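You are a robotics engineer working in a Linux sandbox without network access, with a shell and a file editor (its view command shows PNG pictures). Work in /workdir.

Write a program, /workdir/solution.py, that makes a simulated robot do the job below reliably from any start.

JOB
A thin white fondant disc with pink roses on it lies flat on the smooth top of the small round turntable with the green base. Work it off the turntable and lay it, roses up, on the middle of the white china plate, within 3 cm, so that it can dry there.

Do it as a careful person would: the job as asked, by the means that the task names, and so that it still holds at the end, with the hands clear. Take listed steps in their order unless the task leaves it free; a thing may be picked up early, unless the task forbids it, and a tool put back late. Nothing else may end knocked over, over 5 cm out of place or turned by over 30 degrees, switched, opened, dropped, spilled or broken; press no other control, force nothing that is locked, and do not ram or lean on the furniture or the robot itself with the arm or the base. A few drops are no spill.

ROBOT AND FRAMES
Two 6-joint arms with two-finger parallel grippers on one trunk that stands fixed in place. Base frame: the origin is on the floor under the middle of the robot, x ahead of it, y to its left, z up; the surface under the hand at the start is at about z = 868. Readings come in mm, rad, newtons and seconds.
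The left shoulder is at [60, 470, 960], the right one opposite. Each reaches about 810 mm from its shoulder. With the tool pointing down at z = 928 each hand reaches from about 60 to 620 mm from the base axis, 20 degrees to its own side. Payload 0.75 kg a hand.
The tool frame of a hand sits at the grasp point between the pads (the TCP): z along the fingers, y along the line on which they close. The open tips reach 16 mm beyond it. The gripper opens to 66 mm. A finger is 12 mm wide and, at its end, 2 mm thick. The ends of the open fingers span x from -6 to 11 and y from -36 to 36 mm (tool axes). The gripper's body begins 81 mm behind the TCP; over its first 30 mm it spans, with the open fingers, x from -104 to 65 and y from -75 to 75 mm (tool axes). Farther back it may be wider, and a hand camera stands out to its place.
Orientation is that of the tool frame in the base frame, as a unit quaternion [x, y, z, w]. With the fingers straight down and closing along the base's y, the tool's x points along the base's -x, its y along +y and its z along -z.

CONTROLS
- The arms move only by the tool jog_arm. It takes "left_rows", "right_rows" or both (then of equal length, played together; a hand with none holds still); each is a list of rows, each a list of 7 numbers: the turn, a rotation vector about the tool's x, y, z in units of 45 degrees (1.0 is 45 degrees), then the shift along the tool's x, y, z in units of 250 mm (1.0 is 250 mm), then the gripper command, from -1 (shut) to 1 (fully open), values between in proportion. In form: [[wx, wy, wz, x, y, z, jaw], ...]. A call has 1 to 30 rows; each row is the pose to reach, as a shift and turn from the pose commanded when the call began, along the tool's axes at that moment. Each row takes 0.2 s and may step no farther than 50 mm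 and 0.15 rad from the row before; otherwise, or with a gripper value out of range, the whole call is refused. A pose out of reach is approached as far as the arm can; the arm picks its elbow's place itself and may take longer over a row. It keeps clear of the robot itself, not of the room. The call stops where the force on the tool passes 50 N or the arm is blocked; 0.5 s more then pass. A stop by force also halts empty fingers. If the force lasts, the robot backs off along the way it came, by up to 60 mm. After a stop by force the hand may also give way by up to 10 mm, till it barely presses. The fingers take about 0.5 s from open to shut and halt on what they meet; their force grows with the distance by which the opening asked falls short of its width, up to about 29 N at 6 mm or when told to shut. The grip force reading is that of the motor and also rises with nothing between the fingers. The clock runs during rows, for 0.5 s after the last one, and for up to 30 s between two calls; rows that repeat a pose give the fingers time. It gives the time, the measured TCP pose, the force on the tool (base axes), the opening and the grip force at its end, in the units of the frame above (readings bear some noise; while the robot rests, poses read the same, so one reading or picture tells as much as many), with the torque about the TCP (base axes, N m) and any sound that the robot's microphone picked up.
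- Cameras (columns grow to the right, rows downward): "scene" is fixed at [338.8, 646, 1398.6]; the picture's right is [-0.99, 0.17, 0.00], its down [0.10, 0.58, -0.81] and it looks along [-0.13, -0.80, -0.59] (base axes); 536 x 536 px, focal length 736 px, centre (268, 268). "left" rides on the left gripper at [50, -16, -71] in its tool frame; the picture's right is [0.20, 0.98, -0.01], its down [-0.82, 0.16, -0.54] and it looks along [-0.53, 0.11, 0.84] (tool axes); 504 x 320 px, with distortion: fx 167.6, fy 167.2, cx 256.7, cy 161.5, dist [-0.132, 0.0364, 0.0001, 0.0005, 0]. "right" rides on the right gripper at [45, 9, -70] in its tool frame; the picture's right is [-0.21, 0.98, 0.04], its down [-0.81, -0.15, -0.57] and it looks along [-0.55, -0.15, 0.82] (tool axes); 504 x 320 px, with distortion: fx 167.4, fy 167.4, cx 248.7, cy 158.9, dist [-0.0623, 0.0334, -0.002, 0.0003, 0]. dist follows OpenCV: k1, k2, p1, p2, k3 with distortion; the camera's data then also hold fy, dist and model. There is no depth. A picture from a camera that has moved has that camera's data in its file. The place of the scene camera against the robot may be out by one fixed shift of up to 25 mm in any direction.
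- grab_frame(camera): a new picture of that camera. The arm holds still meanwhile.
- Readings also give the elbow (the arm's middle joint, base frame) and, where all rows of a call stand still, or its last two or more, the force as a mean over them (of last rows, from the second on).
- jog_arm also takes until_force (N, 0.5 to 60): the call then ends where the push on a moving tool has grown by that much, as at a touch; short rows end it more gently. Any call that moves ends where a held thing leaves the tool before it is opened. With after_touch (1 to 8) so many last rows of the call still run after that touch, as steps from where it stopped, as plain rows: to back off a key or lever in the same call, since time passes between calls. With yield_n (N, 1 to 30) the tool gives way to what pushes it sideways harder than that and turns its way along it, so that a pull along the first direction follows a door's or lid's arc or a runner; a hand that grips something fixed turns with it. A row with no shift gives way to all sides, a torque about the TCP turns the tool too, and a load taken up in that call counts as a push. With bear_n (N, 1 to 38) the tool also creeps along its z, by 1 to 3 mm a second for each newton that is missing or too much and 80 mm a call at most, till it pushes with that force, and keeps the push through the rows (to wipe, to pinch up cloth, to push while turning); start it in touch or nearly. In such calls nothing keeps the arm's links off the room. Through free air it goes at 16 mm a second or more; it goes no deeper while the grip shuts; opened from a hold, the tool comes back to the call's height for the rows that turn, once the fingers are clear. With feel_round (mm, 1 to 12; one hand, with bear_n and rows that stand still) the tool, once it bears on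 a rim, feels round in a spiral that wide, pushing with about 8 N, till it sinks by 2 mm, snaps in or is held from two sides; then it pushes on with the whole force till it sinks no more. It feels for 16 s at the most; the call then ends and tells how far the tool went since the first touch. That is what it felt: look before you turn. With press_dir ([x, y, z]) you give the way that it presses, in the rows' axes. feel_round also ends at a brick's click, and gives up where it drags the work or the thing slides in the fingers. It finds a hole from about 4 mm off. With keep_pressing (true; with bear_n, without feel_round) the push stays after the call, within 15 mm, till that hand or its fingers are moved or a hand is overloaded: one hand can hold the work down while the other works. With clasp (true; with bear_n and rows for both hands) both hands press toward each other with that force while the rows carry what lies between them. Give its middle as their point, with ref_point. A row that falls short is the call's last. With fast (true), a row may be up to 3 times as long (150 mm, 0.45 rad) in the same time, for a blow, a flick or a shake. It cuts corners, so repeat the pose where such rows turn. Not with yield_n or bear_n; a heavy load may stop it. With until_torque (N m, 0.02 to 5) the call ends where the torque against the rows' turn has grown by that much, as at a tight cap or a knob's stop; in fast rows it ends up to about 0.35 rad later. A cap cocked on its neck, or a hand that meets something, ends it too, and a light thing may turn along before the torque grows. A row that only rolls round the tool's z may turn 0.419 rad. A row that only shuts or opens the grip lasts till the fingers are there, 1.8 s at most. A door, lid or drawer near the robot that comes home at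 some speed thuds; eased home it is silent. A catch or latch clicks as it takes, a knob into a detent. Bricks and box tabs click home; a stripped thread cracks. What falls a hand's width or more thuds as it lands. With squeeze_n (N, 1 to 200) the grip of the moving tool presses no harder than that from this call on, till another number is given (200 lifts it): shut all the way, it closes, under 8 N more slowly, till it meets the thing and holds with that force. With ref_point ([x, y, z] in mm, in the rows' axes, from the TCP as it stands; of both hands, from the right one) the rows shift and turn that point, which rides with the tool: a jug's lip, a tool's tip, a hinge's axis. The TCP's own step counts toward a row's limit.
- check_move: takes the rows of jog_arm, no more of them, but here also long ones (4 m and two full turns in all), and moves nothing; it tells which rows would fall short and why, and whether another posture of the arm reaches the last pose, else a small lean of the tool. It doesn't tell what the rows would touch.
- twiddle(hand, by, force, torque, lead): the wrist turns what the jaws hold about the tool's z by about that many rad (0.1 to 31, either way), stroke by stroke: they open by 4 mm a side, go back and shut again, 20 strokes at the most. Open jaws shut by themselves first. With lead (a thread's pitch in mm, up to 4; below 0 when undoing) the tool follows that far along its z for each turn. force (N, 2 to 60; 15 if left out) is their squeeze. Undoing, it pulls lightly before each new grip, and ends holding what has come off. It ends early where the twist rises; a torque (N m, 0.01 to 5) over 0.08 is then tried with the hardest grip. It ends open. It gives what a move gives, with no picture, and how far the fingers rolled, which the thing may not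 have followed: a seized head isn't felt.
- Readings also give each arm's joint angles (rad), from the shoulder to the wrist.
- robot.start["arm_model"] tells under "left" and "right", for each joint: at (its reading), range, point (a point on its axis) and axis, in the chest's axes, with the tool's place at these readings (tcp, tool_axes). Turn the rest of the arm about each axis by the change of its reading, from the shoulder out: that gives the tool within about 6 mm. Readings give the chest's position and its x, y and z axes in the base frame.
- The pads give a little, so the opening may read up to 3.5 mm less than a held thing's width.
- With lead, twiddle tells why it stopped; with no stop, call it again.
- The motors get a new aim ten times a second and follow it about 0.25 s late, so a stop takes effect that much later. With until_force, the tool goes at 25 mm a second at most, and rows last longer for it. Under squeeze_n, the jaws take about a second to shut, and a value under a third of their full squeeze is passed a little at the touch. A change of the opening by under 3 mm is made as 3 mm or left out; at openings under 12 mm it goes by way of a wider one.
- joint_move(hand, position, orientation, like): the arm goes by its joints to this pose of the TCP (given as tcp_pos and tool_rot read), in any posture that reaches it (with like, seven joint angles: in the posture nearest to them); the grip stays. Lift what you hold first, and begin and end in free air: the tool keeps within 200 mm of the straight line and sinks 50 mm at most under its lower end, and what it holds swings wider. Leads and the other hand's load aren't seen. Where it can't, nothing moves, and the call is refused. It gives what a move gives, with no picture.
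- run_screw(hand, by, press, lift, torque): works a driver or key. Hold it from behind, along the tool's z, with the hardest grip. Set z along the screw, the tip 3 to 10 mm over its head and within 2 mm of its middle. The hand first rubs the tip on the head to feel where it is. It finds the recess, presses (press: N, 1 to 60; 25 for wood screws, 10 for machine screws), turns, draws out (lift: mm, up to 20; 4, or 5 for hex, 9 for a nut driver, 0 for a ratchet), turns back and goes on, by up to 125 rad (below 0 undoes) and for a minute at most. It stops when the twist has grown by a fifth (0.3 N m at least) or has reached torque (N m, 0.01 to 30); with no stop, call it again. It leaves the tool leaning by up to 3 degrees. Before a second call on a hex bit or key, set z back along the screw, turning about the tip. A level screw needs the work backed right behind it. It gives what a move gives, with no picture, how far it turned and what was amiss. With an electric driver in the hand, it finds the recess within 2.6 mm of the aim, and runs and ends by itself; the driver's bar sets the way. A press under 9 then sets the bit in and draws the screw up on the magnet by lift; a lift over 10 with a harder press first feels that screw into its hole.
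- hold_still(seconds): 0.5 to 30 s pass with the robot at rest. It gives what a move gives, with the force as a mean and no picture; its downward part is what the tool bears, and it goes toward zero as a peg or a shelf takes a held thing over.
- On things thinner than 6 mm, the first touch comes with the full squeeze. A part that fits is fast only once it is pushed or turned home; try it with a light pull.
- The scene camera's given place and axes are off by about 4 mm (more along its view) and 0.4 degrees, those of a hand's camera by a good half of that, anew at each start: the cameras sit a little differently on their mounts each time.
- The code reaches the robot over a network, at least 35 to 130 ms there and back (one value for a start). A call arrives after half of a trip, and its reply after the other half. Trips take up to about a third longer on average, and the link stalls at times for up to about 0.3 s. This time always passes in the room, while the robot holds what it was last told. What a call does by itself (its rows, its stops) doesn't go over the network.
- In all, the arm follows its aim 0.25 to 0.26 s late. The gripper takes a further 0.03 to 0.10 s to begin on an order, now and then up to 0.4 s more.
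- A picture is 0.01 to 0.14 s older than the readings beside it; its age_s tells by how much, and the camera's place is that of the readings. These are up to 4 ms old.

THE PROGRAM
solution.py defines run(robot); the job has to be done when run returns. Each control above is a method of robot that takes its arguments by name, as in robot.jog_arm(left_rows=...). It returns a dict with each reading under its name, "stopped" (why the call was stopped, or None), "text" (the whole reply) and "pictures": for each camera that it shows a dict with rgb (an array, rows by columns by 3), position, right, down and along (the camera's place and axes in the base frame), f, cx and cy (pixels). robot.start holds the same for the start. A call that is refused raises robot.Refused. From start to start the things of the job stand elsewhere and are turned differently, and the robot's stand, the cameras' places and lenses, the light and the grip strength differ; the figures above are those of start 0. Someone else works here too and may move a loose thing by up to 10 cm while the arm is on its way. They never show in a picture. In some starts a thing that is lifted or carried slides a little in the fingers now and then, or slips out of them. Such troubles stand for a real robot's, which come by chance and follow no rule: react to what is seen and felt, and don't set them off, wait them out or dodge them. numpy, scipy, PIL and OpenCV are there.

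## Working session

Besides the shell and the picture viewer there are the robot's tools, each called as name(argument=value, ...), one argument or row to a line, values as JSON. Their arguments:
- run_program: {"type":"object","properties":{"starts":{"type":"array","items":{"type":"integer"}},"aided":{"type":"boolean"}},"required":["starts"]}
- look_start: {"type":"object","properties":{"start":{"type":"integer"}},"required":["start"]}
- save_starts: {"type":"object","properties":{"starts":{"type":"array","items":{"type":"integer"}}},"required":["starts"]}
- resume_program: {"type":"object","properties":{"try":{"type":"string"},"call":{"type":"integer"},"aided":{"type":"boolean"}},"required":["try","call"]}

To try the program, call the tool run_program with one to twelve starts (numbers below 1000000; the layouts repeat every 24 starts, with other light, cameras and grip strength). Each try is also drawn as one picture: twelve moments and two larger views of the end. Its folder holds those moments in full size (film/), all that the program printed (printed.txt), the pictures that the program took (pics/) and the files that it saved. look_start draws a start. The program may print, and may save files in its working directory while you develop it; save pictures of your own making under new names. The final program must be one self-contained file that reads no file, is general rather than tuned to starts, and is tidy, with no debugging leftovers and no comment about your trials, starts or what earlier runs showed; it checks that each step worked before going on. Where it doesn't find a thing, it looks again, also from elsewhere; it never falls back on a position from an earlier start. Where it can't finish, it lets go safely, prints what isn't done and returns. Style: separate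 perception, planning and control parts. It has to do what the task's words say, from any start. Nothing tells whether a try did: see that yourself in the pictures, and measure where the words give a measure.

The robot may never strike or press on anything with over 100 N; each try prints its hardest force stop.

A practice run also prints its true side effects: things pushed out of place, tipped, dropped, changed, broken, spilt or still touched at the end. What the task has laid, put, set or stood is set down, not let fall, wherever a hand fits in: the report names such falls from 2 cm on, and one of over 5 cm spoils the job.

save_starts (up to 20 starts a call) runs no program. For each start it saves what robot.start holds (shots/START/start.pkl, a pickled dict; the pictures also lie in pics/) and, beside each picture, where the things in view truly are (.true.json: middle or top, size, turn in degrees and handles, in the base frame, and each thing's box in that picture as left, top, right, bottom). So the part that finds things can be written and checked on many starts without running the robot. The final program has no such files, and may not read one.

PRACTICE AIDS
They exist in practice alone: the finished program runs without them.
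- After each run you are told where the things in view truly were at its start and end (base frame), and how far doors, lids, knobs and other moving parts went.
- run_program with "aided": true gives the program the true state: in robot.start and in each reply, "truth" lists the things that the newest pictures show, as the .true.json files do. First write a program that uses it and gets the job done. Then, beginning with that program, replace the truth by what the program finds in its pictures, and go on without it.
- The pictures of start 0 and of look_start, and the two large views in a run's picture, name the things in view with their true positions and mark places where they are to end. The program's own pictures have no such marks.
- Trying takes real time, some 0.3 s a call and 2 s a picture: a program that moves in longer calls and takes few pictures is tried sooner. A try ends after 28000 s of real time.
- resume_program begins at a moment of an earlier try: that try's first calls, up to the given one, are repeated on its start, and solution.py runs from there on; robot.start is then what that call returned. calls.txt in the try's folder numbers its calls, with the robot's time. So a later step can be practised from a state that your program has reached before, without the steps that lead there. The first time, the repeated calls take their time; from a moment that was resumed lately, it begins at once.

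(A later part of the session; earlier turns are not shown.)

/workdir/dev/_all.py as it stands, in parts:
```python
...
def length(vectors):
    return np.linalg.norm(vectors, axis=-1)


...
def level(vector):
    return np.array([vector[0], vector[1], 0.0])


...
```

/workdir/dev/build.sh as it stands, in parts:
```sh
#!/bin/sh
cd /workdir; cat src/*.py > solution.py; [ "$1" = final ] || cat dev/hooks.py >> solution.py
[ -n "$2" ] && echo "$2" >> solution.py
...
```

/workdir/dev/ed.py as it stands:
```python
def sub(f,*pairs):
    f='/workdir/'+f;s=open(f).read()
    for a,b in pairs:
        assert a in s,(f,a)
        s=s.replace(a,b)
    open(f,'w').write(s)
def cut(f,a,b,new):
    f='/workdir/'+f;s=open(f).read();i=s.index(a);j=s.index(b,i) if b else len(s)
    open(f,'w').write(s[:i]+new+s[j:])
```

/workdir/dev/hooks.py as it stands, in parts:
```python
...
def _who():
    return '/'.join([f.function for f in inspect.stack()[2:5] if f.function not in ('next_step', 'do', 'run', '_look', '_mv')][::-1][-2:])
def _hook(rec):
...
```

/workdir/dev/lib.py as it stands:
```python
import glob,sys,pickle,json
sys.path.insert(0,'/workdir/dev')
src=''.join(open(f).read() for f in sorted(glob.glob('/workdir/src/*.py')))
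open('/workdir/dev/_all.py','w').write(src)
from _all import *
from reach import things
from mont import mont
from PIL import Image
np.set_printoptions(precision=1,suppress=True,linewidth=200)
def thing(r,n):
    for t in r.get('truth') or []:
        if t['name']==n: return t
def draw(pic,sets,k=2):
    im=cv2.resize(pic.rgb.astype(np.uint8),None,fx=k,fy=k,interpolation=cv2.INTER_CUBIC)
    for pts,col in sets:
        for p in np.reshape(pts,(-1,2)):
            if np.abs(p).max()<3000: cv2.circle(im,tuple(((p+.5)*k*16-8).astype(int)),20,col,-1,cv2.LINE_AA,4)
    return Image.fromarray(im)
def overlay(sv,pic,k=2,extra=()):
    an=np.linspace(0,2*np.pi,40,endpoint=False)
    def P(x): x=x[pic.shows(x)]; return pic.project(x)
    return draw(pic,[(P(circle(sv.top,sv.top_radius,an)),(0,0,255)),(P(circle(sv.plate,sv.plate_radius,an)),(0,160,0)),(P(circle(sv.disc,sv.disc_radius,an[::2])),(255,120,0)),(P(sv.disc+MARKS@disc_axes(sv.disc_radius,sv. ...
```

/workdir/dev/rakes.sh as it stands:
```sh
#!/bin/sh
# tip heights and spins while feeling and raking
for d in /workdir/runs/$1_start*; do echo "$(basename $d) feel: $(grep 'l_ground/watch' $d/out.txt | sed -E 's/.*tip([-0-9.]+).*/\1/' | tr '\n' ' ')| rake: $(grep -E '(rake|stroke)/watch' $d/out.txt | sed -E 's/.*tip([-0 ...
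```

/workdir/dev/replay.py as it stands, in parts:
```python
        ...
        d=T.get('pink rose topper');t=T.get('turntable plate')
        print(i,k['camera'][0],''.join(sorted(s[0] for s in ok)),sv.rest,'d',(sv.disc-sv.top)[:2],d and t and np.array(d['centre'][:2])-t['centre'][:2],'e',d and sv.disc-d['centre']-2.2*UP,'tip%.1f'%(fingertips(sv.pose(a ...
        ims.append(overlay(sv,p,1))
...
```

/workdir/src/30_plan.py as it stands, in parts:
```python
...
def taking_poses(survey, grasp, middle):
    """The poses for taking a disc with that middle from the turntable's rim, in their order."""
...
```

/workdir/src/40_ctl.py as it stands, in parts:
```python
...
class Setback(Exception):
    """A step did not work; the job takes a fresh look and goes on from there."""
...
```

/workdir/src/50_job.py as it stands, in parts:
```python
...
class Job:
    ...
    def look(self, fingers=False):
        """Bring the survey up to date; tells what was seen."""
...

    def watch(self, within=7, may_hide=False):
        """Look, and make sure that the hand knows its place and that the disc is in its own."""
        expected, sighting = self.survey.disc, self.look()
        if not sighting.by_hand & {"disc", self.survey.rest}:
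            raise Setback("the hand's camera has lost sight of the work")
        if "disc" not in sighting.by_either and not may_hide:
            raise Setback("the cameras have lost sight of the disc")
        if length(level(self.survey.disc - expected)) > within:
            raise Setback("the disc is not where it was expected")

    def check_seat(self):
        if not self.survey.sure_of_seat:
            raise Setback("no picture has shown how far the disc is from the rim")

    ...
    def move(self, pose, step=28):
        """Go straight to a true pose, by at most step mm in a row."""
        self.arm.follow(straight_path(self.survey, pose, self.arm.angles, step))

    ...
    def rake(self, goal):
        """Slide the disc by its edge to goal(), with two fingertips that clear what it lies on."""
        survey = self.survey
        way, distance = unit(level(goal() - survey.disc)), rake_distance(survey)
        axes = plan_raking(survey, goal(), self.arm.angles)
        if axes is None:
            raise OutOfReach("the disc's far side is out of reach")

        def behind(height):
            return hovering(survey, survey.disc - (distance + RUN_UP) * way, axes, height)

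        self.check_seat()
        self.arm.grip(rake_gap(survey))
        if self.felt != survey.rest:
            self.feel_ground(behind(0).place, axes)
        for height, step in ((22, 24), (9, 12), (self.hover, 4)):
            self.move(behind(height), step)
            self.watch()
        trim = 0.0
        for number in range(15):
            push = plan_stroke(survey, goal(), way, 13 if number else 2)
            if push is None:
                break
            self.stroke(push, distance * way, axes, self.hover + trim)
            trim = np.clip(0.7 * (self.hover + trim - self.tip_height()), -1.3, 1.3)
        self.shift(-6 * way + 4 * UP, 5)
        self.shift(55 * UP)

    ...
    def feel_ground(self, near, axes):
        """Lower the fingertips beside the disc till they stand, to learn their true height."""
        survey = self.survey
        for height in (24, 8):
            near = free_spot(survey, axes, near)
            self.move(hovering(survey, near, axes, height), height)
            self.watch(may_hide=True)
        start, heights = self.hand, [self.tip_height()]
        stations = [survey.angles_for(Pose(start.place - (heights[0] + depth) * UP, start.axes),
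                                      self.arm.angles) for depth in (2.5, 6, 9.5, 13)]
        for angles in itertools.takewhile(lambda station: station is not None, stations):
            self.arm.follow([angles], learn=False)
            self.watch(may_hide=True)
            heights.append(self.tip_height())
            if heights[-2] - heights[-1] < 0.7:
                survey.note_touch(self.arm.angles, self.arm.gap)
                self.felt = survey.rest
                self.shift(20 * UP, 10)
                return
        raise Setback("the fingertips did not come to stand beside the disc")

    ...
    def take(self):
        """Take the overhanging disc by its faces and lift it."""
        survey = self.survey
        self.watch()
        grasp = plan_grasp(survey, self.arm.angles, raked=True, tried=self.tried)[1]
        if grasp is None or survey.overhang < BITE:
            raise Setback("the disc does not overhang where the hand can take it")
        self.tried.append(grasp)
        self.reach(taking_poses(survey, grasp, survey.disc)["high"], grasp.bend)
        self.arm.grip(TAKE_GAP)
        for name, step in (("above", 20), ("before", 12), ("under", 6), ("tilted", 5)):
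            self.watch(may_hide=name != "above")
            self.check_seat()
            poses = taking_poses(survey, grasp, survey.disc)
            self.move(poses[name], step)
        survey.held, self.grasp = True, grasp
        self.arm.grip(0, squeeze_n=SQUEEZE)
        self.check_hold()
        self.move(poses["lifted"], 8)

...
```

```bash
cd /workdir/dev && python3 - <<'E'
from ed import *
cut('src/50_job.py','    def watch(self','    def check_seat','''    def glance(self, within=7):
        """Look, and make sure that the disc, if it shows, is in its place."""
        expected, sighting = self.survey.disc, self.look()
        if length(level(self.survey.disc - expected)) > within:
            raise Setback("the disc is not where it was expected")
        return sighting

    def watch(self, within=7):
        """As glance, but the disc has to show, and the hand's camera has to see where it is."""
        sighting = self.glance(within)
        if "disc" not in sighting.by_either or not sighting.by_hand & {"disc", self.survey.rest}:
            raise Setback("the cameras have lost sight of the disc")

''')
sub('src/50_job.py',('self.watch(may_hide=True)','self.glance()'),
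('''        for name, step in (("above", 20), ("before", 12), ("under", 6), ("tilted", 5)):
            self.watch(may_hide=name != "above")
            self.check_seat()
            poses = taking_poses(survey, grasp, survey.disc)
            self.move(poses[name], step)
''','''        self.watch()
        for name, step in (("above", 20), ("before", 12), ("under", 6)):
            self.check_seat()
            self.move(taking_poses(survey, grasp, survey.disc)[name], step)
            self.glance()
        poses = taking_poses(survey, grasp, survey.disc)
        self.move(poses["tilted"], 5)
'''))
sub('dev/hooks.py',("not in ('next_step', 'do', 'run', '_look', '_mv')","not in ('next_step', 'do', 'run', '_look', '_mv', 'glance')"),("inspect.stack()[2:5]","inspect.stack()[2:6]"))
sub('dev/rakes.sh',("l_ground/watch","look ke/feel_ground"))
E
./build.sh dev
```

```text
(no output)
```

run_program(
  starts=[120,123,128,130,131,133,134,136,137,234,140,143],
)

```text
start 120: the program ran to its end; ended at 97 s after 84 calls; force stops 0; side effects: none; picture: runs/022_start120/film.png
truly, at the start (base frame, mm): pink rose topper middle [360.0, -76.0, 917.0], turned -70.0 degrees; side plate middle [335.0, 161.0, 878.0], turned 1.0 degrees; turntable plate middle [398.0, -83.0, 909.0], turned to 0.0 degrees (shut 0.0, open 360.0); icing turntable middle [398.0, -83.0, 885.0], turned -89.0 degrees; part-painted topper middle [584.0, 205.0, 870.0], turned -86.0 degrees; washing-up liquid middle [440.0, 533.0, 981.0], turned -157.0 degrees; green liner brush middle [615.0, -203.0, 872.0], turned -176.0 degrees; orange wash brush middle [622.0, -251.0, 872.0], turned -180.0 degrees; purple paintbrush middle [642.0, 73.0, 872.0], turned -56.0 degrees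; paint palette middle [708.0, 314.0, 875.0], turned -92.0 degrees; pink dusting brush middle [629.0, -300.0, 872.0], turned 176.0 degrees; plain topper middle [705.0, 91.0, 870.0], turned -47.0 degrees; fondant lump middle [593.0, 541.0, 879.0]; gold dust pan middle [725.0, -94.0, 874.0], turned -80.0 degrees
truly, at the end (base frame, mm): pink rose topper middle [337.0, 161.0, 876.0], turned -26.0 degrees; side plate middle [335.0, 161.0, 878.0], turned 1.0 degrees; turntable plate middle [398.0, -83.0, 909.0], turned to 2.9 degrees (shut 0.0, open 360.0); icing turntable middle [398.0, -83.0, 885.0], turned -89.0 degrees; part-painted topper middle [584.0, 205.0, 870.0], turned -86.0 degrees; washing-up liquid middle [440.0, 533.0, 981.0], turned -157.0 degrees; purple paintbrush middle [642.0, 73.0, 872.0], turned -56.0 degrees; plain topper middle [705.0, 91.0, 870.0], turned -47.0 degrees; green liner brush middle [615.0, -203.0, 872.0], turned -176.0 degrees
truly, parts that move: turntable plate turns from 0 (shut) to 360 (open) degrees: 0 at the start, 0 to 3 on the way, 2.9 at the end
The disc lies on the middle of the plate.

start 123: the program ran to its end; ended at 112 s after 85 calls; force stops 0; side effects: none; picture: runs/022_start123/film.png
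truly, at the start (base frame, mm): pink rose topper middle [374.0, -92.0, 811.0], turned -38.0 degrees; side plate middle [334.0, 138.0, 775.0], turned -3.0 degrees; turntable plate middle [383.0, -69.0, 804.0], turned to -0.0 degrees (shut 0.0, open 360.0); icing turntable middle [383.0, -69.0, 783.0], turned -94.0 degrees; green liner brush middle [565.0, -191.0, 770.0], turned 179.0 degrees; orange wash brush middle [567.0, -233.0, 770.0], turned 175.0 degrees; part-painted topper middle [571.0, 167.0, 768.0], turned -124.0 degrees; pink dusting brush middle [570.0, -277.0, 770.0], turned 171.0 degrees; purple paintbrush middle [609.0, 49.0, 770.0], turned -60.0 degrees; cupcake middle [514.0, -450.0, 795.0]; paint palette middle [656.0, 233.0, 773.0], turned -109.0 degrees; plain topper middle [676.0, 79.0, 768.0], turned -108.0 degrees; gold dust pan middle [696.0, -34.0, 773.0], turned -41.0 degrees; pink lid middle [734.0, 71.0, 796.0], turned -107.0 degrees; red lid middle [768.0, -193.0, 796.0], turned -113.0 degrees; cake board middle [558.0, -496.0, 768.0], turned -91.0 degrees
truly, at the end (base frame, mm): pink rose topper middle [335.0, 142.0, 774.0], turned -40.0 degrees; side plate middle [334.0, 138.0, 775.0], turned -3.0 degrees; turntable plate middle [384.0, -69.0, 804.0], turned to 1.0 degrees (shut 0.0, open 360.0); icing turntable middle [384.0, -69.0, 783.0], turned -94.0 degrees; part-painted topper middle [571.0, 167.0, 768.0], turned -124.0 degrees; purple paintbrush middle [609.0, 49.0, 770.0], turned -60.0 degrees; paint palette middle [656.0, 233.0, 773.0], turned -109.0 degrees; plain topper middle [676.0, 79.0, 768.0], turned -108.0 degrees; green liner brush middle [565.0, -191.0, 770.0], turned 179.0 degrees; washing-up liquid middle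 [427.0, 546.0, 866.0], turned -133.0 degrees
truly, parts that move: turntable plate turns from 0 (shut) to 360 (open) degrees: -0 at the start, -0 to 1 on the way, 1 at the end
The disc lies on the middle of the plate.

start 128: the program ran to its end; ended at 122 s after 112 calls; force stops 0; side effects: none; picture: runs/022_start128/film.png
truly, at the start (base frame, mm): pink rose topper middle [429.0, 368.0, 1016.0], turned -71.0 degrees; side plate middle [456.0, 674.0, 972.0], turned -73.0 degrees; turntable plate middle [444.0, 349.0, 1008.0], turned to 0.0 degrees (shut 0.0, open 360.0); icing turntable middle [444.0, 349.0, 981.0], turned -87.0 degrees; washing-up liquid middle [622.0, 392.0, 1086.0], turned -28.0 degrees; green liner brush middle [663.0, 238.0, 965.0], turned -174.0 degrees; purple paintbrush middle [679.0, 512.0, 965.0], turned -53.0 degrees; part-painted topper middle [630.0, 635.0, 963.0], turned -60.0 degrees; orange wash brush middle [671.0, 191.0, 965.0], turned -178.0 degrees
truly, at the end (base frame, mm): pink rose topper middle [463.0, 673.0, 970.0], turned -77.0 degrees; side plate middle [456.0, 674.0, 972.0], turned -73.0 degrees; part-painted topper middle [630.0, 635.0, 963.0], turned -60.0 degrees; turntable plate middle [444.0, 349.0, 1008.0], turned to -3.9 degrees (shut 0.0, open 360.0); icing turntable middle [444.0, 349.0, 981.0], turned -87.0 degrees; purple paintbrush middle [679.0, 512.0, 965.0], turned -53.0 degrees; washing-up liquid middle [622.0, 392.0, 1086.0], turned -28.0 degrees; fondant lump middle [614.0, 973.0, 972.0]; paint palette middle [773.0, 704.0, 969.0], turned -62.0 degrees; plain topper middle [751.0, 535.0, 963.0], turned -51.0 degrees
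truly, parts that move: turntable plate turns from 0 (shut) to 360 (open) degrees: 0 at the start, -4 to 0.1 on the way, -3.9 at the end
Setback: the disc is not where it was expected
The disc lies on the middle of the plate.

start 130: the program ran to its end; ended at 101 s after 99 calls; force stops 0; side effects: none; picture: runs/022_start130/film.png
truly, at the start (base frame, mm): pink rose topper middle [416.0, 428.0, 1046.0], turned 117.0 degrees; side plate middle [385.0, 667.0, 1002.0], turned -117.0 degrees; turntable plate middle [394.0, 397.0, 1038.0], turned to 0.0 degrees (shut 0.0, open 360.0); icing turntable middle [394.0, 397.0, 1011.0], turned -86.0 degrees; washing-up liquid middle [606.0, 370.0, 1120.0], turned 71.0 degrees; green liner brush middle [616.0, 286.0, 995.0], turned -173.0 degrees; orange wash brush middle [625.0, 238.0, 995.0], turned -177.0 degrees; pink dusting brush middle [634.0, 190.0, 995.0], turned 179.0 degrees
truly, at the end (base frame, mm): pink rose topper middle [395.0, 669.0, 1000.0], turned 113.0 degrees; side plate middle [385.0, 667.0, 1002.0], turned -117.0 degrees; part-painted topper middle [578.0, 683.0, 993.0], turned -100.0 degrees; turntable plate middle [394.0, 397.0, 1038.0], turned to 6.8 degrees (shut 0.0, open 360.0); icing turntable middle [394.0, 397.0, 1011.0], turned -86.0 degrees; purple paintbrush middle [631.0, 563.0, 995.0], turned -53.0 degrees; paint palette middle [660.0, 811.0, 999.0], turned -60.0 degrees; plain topper middle [687.0, 573.0, 993.0], turned -36.0 degrees; washing-up liquid middle [606.0, 370.0, 1120.0], turned 71.0 degrees; fondant lump middle [562.0, 1029.0, 1002.0]
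truly, parts that move: turntable plate turns from 0 (shut) to 360 (open) degrees: 0 at the start, -0.1 to 6.9 on the way, 6.8 at the end
The disc lies on the middle of the plate.

start 131: the program ran to its end; ended at 257 s after 205 calls; force stops 0; side effects: none; picture: runs/022_start131/film.png
truly, at the start (base frame, mm): pink rose topper middle [475.0, -79.0, 823.0], turned 1.0 degrees; side plate middle [427.0, 159.0, 788.0], turned 19.0 degrees; turntable plate middle [501.0, -48.0, 816.0], turned to 0.0 degrees (shut 0.0, open 360.0); icing turntable middle [501.0, -48.0, 795.0], turned -84.0 degrees; washing-up liquid middle [679.0, -50.0, 880.0], turned -121.0 degrees; part-painted topper middle [623.0, 205.0, 781.0], turned -122.0 degrees; green liner brush middle [702.0, -136.0, 782.0], turned -171.0 degrees
truly, at the end (base frame, mm): pink rose topper middle [475.0, -79.0, 823.0], turned 1.0 degrees; side plate middle [427.0, 159.0, 788.0], turned 19.0 degrees; turntable plate middle [501.0, -48.0, 816.0], turned to 0.0 degrees (shut 0.0, open 360.0); icing turntable middle [501.0, -48.0, 795.0], turned -84.0 degrees; washing-up liquid middle [679.0, -50.0, 880.0], turned -121.0 degrees; green liner brush middle [702.0, -136.0, 782.0], turned -171.0 degrees; orange wash brush middle [712.0, -178.0, 782.0], turned -175.0 degrees; pink dusting brush middle [722.0, -220.0, 783.0], turned -179.0 degrees; purple paintbrush middle [703.0, 109.0, 782.0], turned -50.0 degrees; part-painted topper middle [623.0, 205.0, 781.0], turned -122.0 degrees; plain topper middle [760.0, 123.0, 781.0], turned -125.0 degrees; gold dust pan middle [808.0, 41.0, 784.0], turned -81.0 degrees; purple lid middle [885.0, 0.0, 809.0], turned -72.0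 degrees; gel colour pot middle [885.0, 0.0, 795.0], turned -72.0 degrees; yellow lid middle [878.0, 65.0, 809.0], turned -79.0 degrees; gel colour pot middle [878.0, 65.0, 795.0], turned -79.0 degrees
truly, parts that move: turntable plate turns from 0 (shut) to 360 (open) degrees: 0 at the start, 0 to 0 on the way, 0 at the end
 the arm's reach
Setback: a pose is out of the arm's reach
Setback: a pose is out of the arm's reach
Setback: a pose is out of the arm's reach
Setback: a pose is out of the arm's reach
Setback: a pose is out of the arm's reach
Setback: a pose is out of the arm's reach
Setback: a pose is out of the arm's reach
Setback: a pose is out of the arm's reach
Setback: a pose is out of the arm's reach
Setback: a pose is out of the arm's reach
Setback: a pose is out of the arm's reach
Setback: a pose is out of the arm's reach
Setback: a pose is out of the arm's reach
Setback: a pose is out of the arm's reach
Setback: a pose is out of the arm's reach
Not done: the disc is not on the middle of the plate

start 133: the program ran to its end; ended at 134 s after 139 calls; force stops 0; side effects: none; picture: runs/022_start133/film.png
truly, at the start (base frame, mm): pink rose topper middle [426.0, -156.0, 815.0], turned -108.0 degrees; side plate middle [443.0, 61.0, 779.0], turned 112.0 degrees; turntable plate middle [450.0, -174.0, 809.0], turned to 0.0 degrees (shut 0.0, open 360.0); icing turntable middle [450.0, -174.0, 787.0], turned -84.0 degrees; washing-up liquid middle [653.0, -169.0, 870.0], turned 160.0 degrees; green liner brush middle [646.0, -261.0, 774.0], turned -171.0 degrees; part-painted topper middle [614.0, 78.0, 772.0], turned -68.0 degrees; orange wash brush middle [656.0, -302.0, 774.0], turned -175.0 degrees; pink dusting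 brush middle [665.0, -343.0, 774.0], turned -179.0 degrees; paint palette middle [657.0, 186.0, 777.0], turned -93.0 degrees; purple paintbrush middle [648.0, -22.0, 774.0], turned -51.0 degrees; plain topper middle [684.0, 44.0, 772.0], turned -36.0 degrees
truly, at the end (base frame, mm): pink rose topper middle [452.0, 63.0, 778.0], turned -84.0 degrees; side plate middle [443.0, 61.0, 779.0], turned 112.0 degrees; turntable plate middle [451.0, -174.0, 809.0], turned to 8.8 degrees (shut 0.0, open 360.0); icing turntable middle [451.0, -174.0, 787.0], turned -84.0 degrees; part-painted topper middle [614.0, 78.0, 772.0], turned -68.0 degrees; purple paintbrush middle [648.0, -22.0, 774.0], turned -51.0 degrees; plain topper middle [684.0, 44.0, 772.0], turned -36.0 degrees; paint palette middle [657.0, 186.0, 777.0], turned -93.0 degrees; washing-up liquid middle [653.0, -169.0, 870.0], turned 160.0 degrees; pink lid middle [764.0, 33.0, 800.0], turned -107.0 degrees; gel colour pot middle [764.0, 33.0, 786.0], turned -107.0 degrees; green liner brush middle [646.0, -261.0, 774.0], turned -171.0 degrees; green lid middle [795.0, -25.0, 800.0], turned -69.0 degrees; gel colour pot middle [795.0, -25.0, 786.0], turned -69.0 degrees; orange wash brush middle [656.0, -302.0, 774.0], turned -175.0 degrees; white lid middle [820.0, 85.0, 800.0], turned -70.0 degrees
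truly, parts that move: turntable plate turns from 0 (shut) to 360 (open) degrees: 0 at the start, -0.5 to 11.1 on the way, 8.8 at the end
Setback: the disc did not go along with the fingertips
Setback: the disc has strayed from the fingertips
The disc lies on the middle of the plate.

start 134: the program ran to its end; ended at 101 s after 93 calls; force stops 0; side effects: none; picture: runs/022_start134/film.png
truly, at the start (base frame, mm): pink rose topper middle [463.0, -385.0, 1012.0], turned 142.0 degrees; side plate middle [427.0, -170.0, 966.0], turned 167.0 degrees; turntable plate middle [470.0, -386.0, 1004.0], turned to 0.0 degrees (shut 0.0, open 360.0); icing turntable middle [470.0, -386.0, 976.0], turned -96.0 degrees; washing-up liquid middle [429.0, -596.0, 1081.0], turned 12.0 degrees; fondant ring middle [727.0, 385.0, 969.0], turned 84.0 degrees; bag of flour middle [678.0, -415.0, 1065.0], turned 85.0 degrees
truly, at the end (base frame, mm): pink rose topper middle [433.0, -174.0, 964.0], turned 161.0 degrees; side plate middle [427.0, -170.0, 966.0], turned 167.0 degrees; turntable plate middle [470.0, -386.0, 1004.0], turned to 2.7 degrees (shut 0.0, open 360.0); icing turntable middle [470.0, -386.0, 976.0], turned -96.0 degrees; part-painted topper middle [713.0, -152.0, 958.0], turned -93.0 degrees; purple paintbrush middle [724.0, -266.0, 959.0], turned -63.0 degrees; bag of flour middle [678.0, -415.0, 1065.0], turned 85.0 degrees; washing-up liquid middle [429.0, -596.0, 1081.0], turned 12.0 degrees; plain topper middle [786.0, -222.0, 958.0], turned -118.0 degrees
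truly, parts that move: turntable plate turns from 0 (shut) to 360 (open) degrees: 0 at the start, 0 to 3.2 on the way, 2.7 at the end
The disc lies on the middle of the plate.

start 136: the program ran to its end; ended at 121 s after 117 calls; force stops 0; side effects: none; picture: runs/022_start136/film.png
truly, at the start (base frame, mm): pink rose topper middle [410.0, -192.0, 956.0], turned -98.0 degrees; side plate middle [408.0, 40.0, 913.0], turned -44.0 degrees; turntable plate middle [391.0, -226.0, 948.0], turned to -0.0 degrees (shut 0.0, open 360.0); icing turntable middle [391.0, -226.0, 922.0], turned -94.0 degrees; green liner brush middle [578.0, -353.0, 907.0], turned 179.0 degrees; purple paintbrush middle [625.0, -105.0, 907.0], turned -61.0 degrees; orange wash brush middle [580.0, -397.0, 907.0], turned 175.0 degrees; part-painted topper middle [643.0, -35.0, 905.0], turned -94.0 degrees; pink dusting brush middle [582.0, -442.0, 907.0], turned 171.0 degrees
truly, at the end (base frame, mm): pink rose topper middle [410.0, 37.0, 911.0], turned -83.0 degrees; side plate middle [408.0, 40.0, 913.0], turned -44.0 degrees; turntable plate middle [392.0, -225.0, 948.0], turned to -1.0 degrees (shut 0.0, open 360.0); icing turntable middle [392.0, -225.0, 922.0], turned -94.0 degrees; part-painted topper middle [643.0, -35.0, 905.0], turned -94.0 degrees; purple paintbrush middle [625.0, -105.0, 907.0], turned -61.0 degrees; paint palette middle [710.0, 87.0, 910.0], turned -94.0 degrees; pink lid middle [754.0, -38.0, 938.0], turned -145.0 degrees; gel colour pot middle [754.0, -38.0, 922.0], turned -145.0 degrees; fondant lump middle [619.0, 323.0, 914.0]; green liner brush middle [578.0, -353.0, 907.0], turned 179.0 degrees
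truly, parts that move: turntable plate turns from 0 (shut) to 360 (open) degrees: -0 at the start, -1.1 to 0.3 on the way, -1 at the end
The disc lies on the middle of the plate.

start 137: the program ran to its end; ended at 96 s after 96 calls; force stops 0; side effects: none; picture: runs/022_start137/film.png
truly, at the start (base frame, mm): pink rose topper middle [420.0, -88.0, 931.0], turned -168.0 degrees; side plate middle [359.0, 132.0, 889.0], turned -7.0 degrees; turntable plate middle [405.0, -72.0, 923.0], turned to 0.0 degrees (shut 0.0, open 360.0); icing turntable middle [405.0, -72.0, 898.0], turned -84.0 degrees; green liner brush middle [607.0, -163.0, 882.0], turned -171.0 degrees; part-painted topper middle [557.0, 197.0, 881.0], turned -87.0 degrees; orange wash brush middle [616.0, -205.0, 882.0], turned -175.0 degrees; pink dusting brush middle [626.0, -248.0, 882.0], turned -179.0 degrees; purple paintbrush middle [611.0, 84.0, 882.0], turned -51.0 degrees; plain topper middle [661.0, 142.0, 881.0], turned -119.0 degrees; paint palette middle [655.0, 318.0, 886.0], turned -127.0 degrees; cupcake middle [599.0, -431.0, 908.0]; fondant lump middle [534.0, 496.0, 889.0]
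truly, at the end (base frame, mm): pink rose topper middle [364.0, 132.0, 887.0], turned -140.0 degrees; side plate middle [359.0, 132.0, 889.0], turned -7.0 degrees; turntable plate middle [405.0, -72.0, 923.0], turned to -21.3 degrees (shut 0.0, open 360.0); icing turntable middle [405.0, -72.0, 898.0], turned -84.0 degrees; part-painted topper middle [557.0, 197.0, 881.0], turned -87.0 degrees; purple paintbrush middle [611.0, 84.0, 882.0], turned -51.0 degrees; plain topper middle [661.0, 142.0, 881.0], turned -119.0 degrees; green liner brush middle [607.0, -163.0, 882.0], turned -171.0 degrees; orange wash brush middle [616.0, -205.0, 882.0], turned -175.0 degrees; paint palette middle [655.0, 318.0, 886.0], turned -127.0 degrees
truly, parts that move: turntable plate turns from 0 (shut) to 360 (open) degrees: 0 at the start, -21.3 to 1.9 on the way, -21.3 at the end
The disc lies on the middle of the plate.

start 234: the program ran to its end; ended at 108 s after 90 calls; force stops 0; side effects: none; picture: runs/022_start234/film.png
truly, at the start (base frame, mm): pink rose topper middle [417.0, -168.0, 1033.0], turned -90.0 degrees; side plate middle [475.0, 121.0, 985.0], turned -63.0 degrees; turntable plate middle [434.0, -149.0, 1024.0], turned to -0.0 degrees (shut 0.0, open 360.0); icing turntable middle [434.0, -149.0, 995.0], turned -95.0 degrees; washing-up liquid middle [621.0, 313.0, 1100.0], turned -42.0 degrees; green liner brush middle [639.0, -292.0, 977.0], turned 178.0 degrees; part-painted topper middle [670.0, 110.0, 976.0], turned -77.0 degrees
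truly, at the end (base frame, mm): pink rose topper middle [477.0, 125.0, 983.0], turned -61.0 degrees; side plate middle [475.0, 121.0, 985.0], turned -63.0 degrees; turntable plate middle [434.0, -149.0, 1024.0], turned to -1.3 degrees (shut 0.0, open 360.0); icing turntable middle [434.0, -149.0, 995.0], turned -95.0 degrees; part-painted topper middle [670.0, 110.0, 976.0], turned -77.0 degrees; purple paintbrush middle [694.0, -18.0, 977.0], turned -62.0 degrees; washing-up liquid middle [621.0, 313.0, 1100.0], turned -42.0 degrees; plain topper middle [755.0, 4.0, 976.0], turned -94.0 degrees; paint palette middle [799.0, 211.0, 982.0], turned -112.0 degrees; gold dust pan middle [819.0, -117.0, 980.0], turned -97.0 degrees; pink lid middle [862.0, 0.0, 1011.0], turned -69.0 degrees; gel colour pot middle [862.0, 0.0, 994.0], turned -69.0 degrees
truly, parts that move: turntable plate turns from 0 (shut) to 360 (open) degrees: -0 at the start, -1.3 to -0 on the way, -1.3 at the end
The disc lies on the middle of the plate.

start 140: the program ran to its end; ended at 98 s after 87 calls; force stops 0; side effects: none; picture: runs/022_start140/film.png
truly, at the start (base frame, mm): pink rose topper middle [409.0, -110.0, 805.0], turned 122.0 degrees; side plate middle [405.0, 98.0, 768.0], turned 60.0 degrees; turntable plate middle [421.0, -128.0, 798.0], turned to 0.0 degrees (shut 0.0, open 360.0); icing turntable middle [421.0, -128.0, 776.0], turned -96.0 degrees; green liner brush middle [597.0, -256.0, 762.0], turned 177.0 degrees; orange wash brush middle [597.0, -299.0, 762.0], turned 173.0 degrees; part-painted topper middle [609.0, 102.0, 761.0], turned -138.0 degrees; purple paintbrush middle [651.0, -20.0, 762.0], turned -63.0 degrees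; pink dusting brush middle [598.0, -342.0, 762.0], turned 169.0 degrees; plain topper middle [676.0, 45.0, 761.0], turned -81.0 degrees
truly, at the end (base frame, mm): pink rose topper middle [406.0, 97.0, 766.0], turned 174.0 degrees; side plate middle [405.0, 98.0, 768.0], turned 60.0 degrees; turntable plate middle [421.0, -128.0, 798.0], turned to 6.7 degrees (shut 0.0, open 360.0); icing turntable middle [421.0, -128.0, 776.0], turned -96.0 degrees; part-painted topper middle [609.0, 102.0, 761.0], turned -138.0 degrees; purple paintbrush middle [651.0, -20.0, 762.0], turned -63.0 degrees; plain topper middle [676.0, 45.0, 761.0], turned -81.0 degrees; green liner brush middle [597.0, -256.0, 762.0], turned 177.0 degrees; paint palette middle [737.0, 179.0, 765.0], turned -71.0 degrees; pink lid middle [774.0, 21.0, 789.0], turned -123.0 degrees; gel colour pot middle [774.0, 21.0, 775.0], turned -123.0 degrees; orange wash brush middle [597.0, -299.0, 762.0], turned 173.0 degrees; yellow lid middle [773.0, -99.0, 789.0], turned -135.0 degrees
truly, parts that move: turntable plate turns from 0 (shut) to 360 (open) degrees: 0 at the start, 0 to 6.7 on the way, 6.7 at the end
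The disc lies on the middle of the plate.

start 143: the program ran to its end; ended at 129 s after 115 calls; force stops 0; side effects: none; picture: runs/022_start143/film.png
truly, at the start (base frame, mm): pink rose topper middle [543.0, -288.0, 942.0], turned -109.0 degrees; side plate middle [494.0, 65.0, 895.0], turned 89.0 degrees; turntable plate middle [548.0, -265.0, 934.0], turned to 0.0 degrees (shut 0.0, open 360.0); icing turntable middle [548.0, -265.0, 906.0], turned -84.0 degrees; washing-up liquid middle [598.0, -466.0, 1000.0], turned -117.0 degrees
truly, at the end (base frame, mm): pink rose topper middle [498.0, 60.0, 894.0], turned -74.0 degrees; side plate middle [494.0, 65.0, 895.0], turned 89.0 degrees; turntable plate middle [548.0, -265.0, 934.0], turned to 3.0 degrees (shut 0.0, open 360.0); icing turntable middle [548.0, -265.0, 906.0], turned -84.0 degrees; part-painted topper middle [751.0, 11.0, 887.0], turned -84.0 degrees; purple paintbrush middle [775.0, -93.0, 889.0], turned -51.0 degrees; plain topper middle [830.0, -25.0, 887.0], turned -50.0 degrees; paint palette middle [823.0, 149.0, 893.0], turned -89.0 degrees; fondant lump middle [691.0, 363.0, 897.0]
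truly, parts that move: turntable plate turns from 0 (shut) to 360 (open) degrees: 0 at the start, 0 to 3.2 on the way, 3 at the end
The disc lies on the middle of the plate.
```

```bash
cd /workdir && head -24 runs/022_start131/out.txt | cut -c1-150; echo; grep -E 'stroke|Setb|feel_gr|plan_r' runs/022_start133/out.txt | cut -c1-100 | head -44; echo; grep -E 'stroke|Setb|feel_gr|plan_r' runs/022_start137/out.txt | cut -c1-100
```

```text
  4 look find_disc      t   top d [-27.2 -32.2] oh-5.9 tip222.0 corr [ 2.1 -2.7  0.8] | m10 (70 29 0) | (0 21 0) 
  5 move k_around/reach [-40.9 -32.2 165.1] err [0.4 1.6 1.8] gap 66.0
  7 look r>/look_around dpt top d [-26. -31.] oh-5.9 tip140.9 corr [-19.   12.7 -23.4] | m10 (70 29 0) | m5 (24 47 60) 
  8 move k_around/reach [-27.2 -31.  106.5] err [ 0.1 -0.7 -0.2] gap 66.0
 10 look r>/look_around dpt top d [-26. -31.] oh-5.9 tip104.3 corr [-0.2  0.4 -0.8] | m10 (69 28 0) | m9 (17 50 66) 
 11 move k_around/reach [-16.9 -31.   57.5] err [-1.2 -0.7 -0.8] gap 66.0
 13 look r>/look_around dpt top d [-26.2 -31.1] oh-5.9 tip57.0 corr [0.3 0.  1.4] | m10 (69 28 0) | m10 (9 47 66) 
    plan_grasp {'raked': False} (2.16, (14, 27, -1, 1))
    plan_raking {} (array([-6.4, -7.6,  0.5]), array([ -0.3,  -0.4, -10. ]))
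    plan_raking {} (array([-6.4, -7.6,  0.5]), array([ -0.3,  -0.4, -10. ]))
 14 grip 28.811876509227254 -> 28.8 0.0
Setback: a pose is out of the arm's reach
 15 move back_off/shift [-18.6 -32.7  65. ] err [0.4 0.  1.8] gap 28.8
 17 look find_disc      dpt top d [-26.2 -31.1] oh-5.9 tip65.6 corr [-0.2  0.1 -0.2] | m10 (69 27 0) | m10 (9 45 62) 
 18 move k_around/reach [-27.4 -31.1 106.5] err [-0.5 -0.2  0.5] gap 28.8
 20 look r>/look_around dpt top d [-26.2 -31.2] oh-5.9 tip105.9 corr [-0.2 -0.1 -0. ] | m10 (70 28 0) | m8 (18 48 53) 
 21 move k_around/reach [-17.  -31.2  57.5] err [ 0.2  0.4 -0.1] gap 28.8
 23 look r>/look_around dpt top d [-26.3 -31.2] oh-5.9 tip56.6 corr [-0.3  0.1  0.2] | m10 (70 27 0) | m10 (9 41 56) 
    plan_grasp {'raked': False} (2.19, (14, 27, -1, 1))
    plan_raking {} (array([-6.4, -7.6,  0.5]), array([ -0.3,  -0.4, -10. ]))
    plan_raking {} (array([-6.4, -7.6,  0.5]), array([ -0.3,  -0.4, -10. ]))
 24 grip 28.892512396803703 -> 28.8 0.1
Setback: a pose is out of the arm's reach
 25 move back_off/shift [-17.2 -30.9  65. ] err [ 1.1  1.  -0.3] gap 28.8

    plan_raking {} (array([-9.4, -2.8, -2.1]), array([ 2. ,  0.6, -9.8]))
 15 move ke/feel_ground [16.5 30.5 25. ] err [1.6 1.2 1.3] gap 28.1
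 17 look ke/feel_ground dt  top d [-24.8  18.7] oh-11.0 tip25.1 corr [ 0.3  0.6 -0.1] | (43 27 0) (0
 18 move ke/feel_ground [16.6 30.6  9. ] err [ 0.6  0.5 -0.2] gap 28.1
 20 look ke/feel_ground dt  top d [-24.8  18.8] oh-10.9 tip7.6 corr [ 0.4 -0.1 -0.1] | (49 25 0) (0 
 23 look ke/feel_ground dt  top d [-24.9  19. ] oh-10.7 tip0.4 corr [-0.3  0.1  0. ] | (53 24 0) (53
 26 look ke/feel_ground dt  top d [-25.2  18.7] oh-10.5 tip-0.0 corr [-1.2 -0.4 -0.4] | (55 24 0) (5
 37 move rake/stroke    [ 4.9 27.   2.7] err [0.8 2.4 1.4] gap 28.1
 39 look stroke/watch   dt  top d [-26.8  18.6] oh-9.3 tip2.6 corr [-0.1  0.1 -0.4] | (55 25 0) | m1
 40 move rake/stroke    [-7.  23.4  2.1] err [1.7 0.1 1.8] gap 28.1
 42 look stroke/watch   dt  top d [-37.7  14.4] oh-1.5 tip2.8 corr [ 0.1  0.  -0. ] | (56 25 0) | m1
 43 move rake/stroke    [-18.1  20.1   1.5] err [2.3 0.3 3.8] gap 28.1
 45 look stroke/watch   dt  top d [-45.8  12.6] oh5.6 tip4.1 corr [-0.2 -0.1 -0.1] | (55 24 0) | m10
 46 move rake/stroke    [-24.9  18.1   1.4] err [1.6 0.2 3.7] gap 28.1
 48 look stroke/watch   dt  top d [-50.4  11.1] oh9.8 tip3.8 corr [ 0.1 -0.1 -0.1] | (55 24 0) | m9 
 49 move rake/stroke    [-24.9  18.1   1.4] err [1.7 0.4 2.9] gap 28.1
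 51 look stroke/watch   dt  top d [-50.2  12. ] oh9.8 tip3.6 corr [0.3 0.1 0.4] | (55 24 0) | m9 (0 
Setback: the disc did not go along with the fingertips
    plan_raking {} (array([-8.8, -4.3, -2.1]), array([ 1.9,  0.9, -9.8]))
 72 move rake/stroke    [-22.1  26.3   2. ] err [ 0.4  0.3 -0.2] gap 28.1
 74 look stroke/watch   dt  top d [-51.7   3.9] oh10.0 tip0.4 corr [-0.2 -0.3 -0.4] | m4 (58 25 0) |
Setback: the disc has strayed from the fingertips
    plan_raking {} (array([-8.9,  4.1, -2.1]), array([ 1.9, -0.9, -9.8]))
 95 move rake/stroke    [-24.1  -9.3   2. ] err [1.  0.7 1.4] gap 28.1
 97 look stroke/watch   dt  top d [-53.5   6.5] oh12.1 tip2.3 corr [ 0.4  0.3 -0.1] | m5 (70 22 0) |
 98 move rake/stroke    [-30.3  -5.7   1.1] err [ 0.2 -0.3  0.1] gap 28.1
100 look stroke/watch   dt  top d [-60.8   9.1] oh19.6 tip-0.0 corr [ 0.3  0.1 -0.2] | m5 (70 24 0) 

    plan_raking {} (array([-9.6,  1.9, -2.1]), array([ 2. , -0.4, -9.8]))
 12 move ke/feel_ground [ 57.3 -18.7  25. ] err [-0.2 -1.3  0.3] gap 28.9
 14 look ke/feel_ground dt  top d [ 14.8 -15.6] oh-24.8 tip24.2 corr [ 0.5  0.2 -0. ] | m3 (51 25 0)
 15 move ke/feel_ground [ 57.3 -18.7   9. ] err [0.3 1.3 1.4] gap 28.9
 17 look ke/feel_ground dt  top d [ 14.8 -15.6] oh-24.9 tip9.6 corr [-0.3  0.4  0.3] | (51 21 0) | m
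 20 look ke/feel_ground dt  top d [ 14.7 -15.5] oh-25.0 tip0.5 corr [-1.1 -1.1  0.1] | (51 18 0) | m
 23 look ke/feel_ground dt  top d [ 14.7 -15.5] oh-25.1 tip0.8 corr [0.5 0.3 0.2] | (50 18 0) | m6 (
 34 move rake/stroke    [ 46.  -21.5   2.7] err [ 0.4 -0.6  0.2] gap 28.9
 36 look stroke/watch   dt  top d [ 12.6 -15.5] oh-26.0 tip1.6 corr [ 0.2  0.  -0.2] | (51 22 0) | m
 37 move rake/stroke    [ 33.5 -19.4   2.8] err [1.7 0.3 0.4] gap 28.9
 39 look stroke/watch   dt  top d [  0.8 -12.6] oh-33.3 tip2.2 corr [-0.5  0.   0.2] | (52 28 0) | m
 40 move rake/stroke    [ 21.6 -17.    2.4] err [0.7 1.2 0.2] gap 28.9
 42 look stroke/watch   dt  top d [-11.7  -9.5] oh-30.8 tip1.4 corr [ 0.2 -0.1 -0.1] | (51 27 0) | m
 43 move rake/stroke    [  9.  -14.6   2.7] err [-0.6 -0.4  0.4] gap 28.9
 45 look stroke/watch   dt  top d [-25.6  -8.8] oh-18.8 tip2.1 corr [-0.3 -0.4  0.1] | (51 25 0) | m
 46 move rake/stroke    [ -4.6 -11.9   2.4] err [ 0.2 -0.6  1.1] gap 28.9
 48 look stroke/watch   dt  top d [-38.4  -5.6] oh-7.1 tip2.2 corr [ 0.1  0.2 -0.3] | (52 24 0) | m8
 49 move rake/stroke    [-17.5  -9.4   2.1] err [1.9 0.9 1.2] gap 28.9
 51 look stroke/watch   dt  top d [-48.8  -2. ] oh3.0 tip2.2 corr [ 0.7  0.3 -0.1] | (52 21 0) | m8 
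 52 move rake/stroke    [-28.2  -7.3   1.9] err [0.4 0.1 0.5] gap 28.9
 54 look stroke/watch   dt  top d [-61.5  -0.9] oh15.6 tip1.5 corr [ 0.3 -0.1  0.1] | (52 21 0) | m8
 55 move rake/stroke    [-32.3  -6.5   2.3] err [-0.1 -0.9 -0.2] gap 28.9
 57 look stroke/watch   dt  top d [-66.2  -0.5] oh20.3 tip1.1 corr [0.2 0.5 0.1] | (51 21 0) | m8 (0
```

```bash
cd /workdir/dev && sed -i "s/'tip%.1f'%(fingertips/'yaw%.0f'%np.degrees(sv.belief['disc'][3]),'tip%.1f'%(fingertips/" replay.py && OMP_NUM_THREADS=1 python3 replay.py 022_start137 10 76 | grep ' r ' | sed -E 's/None//g' | cut -c1-60 | paste - - ; python3 - <<'E'
import glob,re,numpy as np
for f in sorted(glob.glob('/workdir/runs/01[2-6]_start*/out.txt')+glob.glob('/workdir/runs/02[01]_start*/out.txt')):
    seq=[]
    for l in list(open(f))+['plan_raking']:
        if ('rake/watch' in l or 'stroke/watch' in l) and ' top d' in l and 'TRUE' in l:
            seq.append([*map(float,re.search(r'TRUE d\[(.*?)\]',l).group(1).split()[:2]),float(l.split()[-1]),float(re.search(r'tip([-0-9.]+)',l).group(1))])
        elif 'rake/shift' in l or 'Setback' in l:
            if len(seq)>4:
                s=np.array(seq);p=np.linspace(s[0,:2],s[-1,:2],20)
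                pr=np.degrees(np.sum((p[:-1,0]*p[1:,1]-p[:-1,1]*p[1:,0])/((p[1:]**2).sum(1)+545)))
                if abs(pr)>12 or abs(s[-1,2]-s[0,2])>5: print(f[14:26],'pred %.0f got %.0f mintip %.1f'%(pr,s[-1,2]-s[0,2],s[:,3].min()))
            seq=[]
E
```

```text
10 r dt top d [ 14.8 -15.7]  e  yaw-168 tip57.1 m10 (0 31 0 	14 r dt top d [ 14.8 -15.5]  e  yaw-168 tip23.8 m5 (0 25 0 0
17 r dt top d [ 14.8 -15.5]  e  yaw-168 tip9.3 m6 (0 24 0 0 	20 r dt top d [ 14.8 -15.4]  e  yaw-168 tip0.2 m6 (0 19 0 0 
23 r dt top d [ 14.7 -15.5]  e  yaw-168 tip0.5 m6 (0 18 0 0 	27 r dt top d [ 14.7 -15.3]  e  yaw-168 tip21.3 m5 (0 27 0 0
30 r dt top d [ 14.6 -15.3]  e  yaw-168 tip10.4 m5 (0 22 0 0	33 r dt top d [ 14.6 -15.3]  e  yaw-168 tip1.3 m5 (0 17 0 0 
36 r dt top d [ 14.6 -15.9]  e  yaw-168 tip1.9 m8 (0 15 0 0 	39 r dt top d [  1.7 -12.9]  e  yaw-169 tip2.5 m8 (0 21 0 8 
42 r dt top d [-11.3  -9.9]  e  yaw-169 tip1.8 m8 (0 24 0 9 	45 r dt top d [-25.6  -9.2]  e  yaw-170 tip2.6 m8 (0 27 0 14
48 r dt top d [-38.5  -6.2]  e  yaw-170 tip2.6 m8 (0 28 7 12	51 r dt top d [-49.3  -2.7]  e  yaw-171 tip2.6 m8 (0 27 0 14
54 r dt top d [-62.1  -1.8]  e  yaw-171 tip2.0 m8 (0 27 0 12	57 r dt top d [-66.8  -1.4]  e  yaw-171 tip1.5 m8 (0 27 0 11
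61 r t top d [-66.7  -2.4]  e  yaw-171 tip62.0 (0 39 18 24 3	65 r dt top d [-66.7  -2.3]  e  yaw-171 tip79.7 m10 (0 17 20
68 r dpt top d [-66.8  -2.1]  e  yaw-171 tip31.9 m6 (34 34 1	71 r dpt top d [-66.7  -2.2]  e  yaw-171 tip-6.7 m5 (44 23 8
74 r dpt top d [-66.8  -2.1]  e  yaw-171 tip-13.9 m5 (41 26 	
012_start10/ pred 60 got 16 mintip 1.1
012_start4/o pred -22 got -3 mintip 1.7
012_start5/o pred -39 got -0 mintip 0.5
012_start6/o pred 24 got 2 mintip -0.4
012_start7/o pred 56 got 4 mintip -0.5
012_start8/o pred 37 got 16 mintip 1.1
013_start11/ pred 52 got 8 mintip 0.5
013_start13/ pred 29 got 1 mintip 1.1
013_start16/ pred 73 got 18 mintip -0.4
013_start17/ pred -48 got -13 mintip 1.1
013_start4/o pred -14 got -2 mintip 0.2
013_start5/o pred 63 got 7 mintip 2.3
013_start9/o pred -46 got -11 mintip 1.5
014_start16/ pred -6 got -13 mintip 0.1
014_start18/ pred -13 got -1 mintip 0.0
014_start20/ pred 20 got 1 mintip 1.7
014_start21/ pred 18 got -2 mintip 0.4
014_start22/ pred 14 got -0 mintip 2.1
014_start22/ pred 31 got 8 mintip 0.3
015_start1/o pred 14 got -0 mintip 1.0
015_start18/ pred -29 got -10 mintip 0.7
015_start18/ pred -46 got -2 mintip 0.7
015_start4/o pred 27 got -0 mintip 0.6
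016_start1/o pred 16 got -0 mintip 1.1
016_start13/ pred 26 got 3 mintip 1.4
016_start18/ pred -28 got -17 mintip 0.5
020_start18/ pred -24 got -6 mintip 0.9
020_start3/o pred -20 got -8 mintip 1.1
020_start8/o pred 25 got 12 mintip 0.6
020_start8/o pred -40 got 0 mintip 0.3
021_start10/ pred 15 got 2 mintip 0.9
021_start3/o pred -18 got -8 mintip 1.0
021_start8/o pred 43 got 29 mintip 0.2
```

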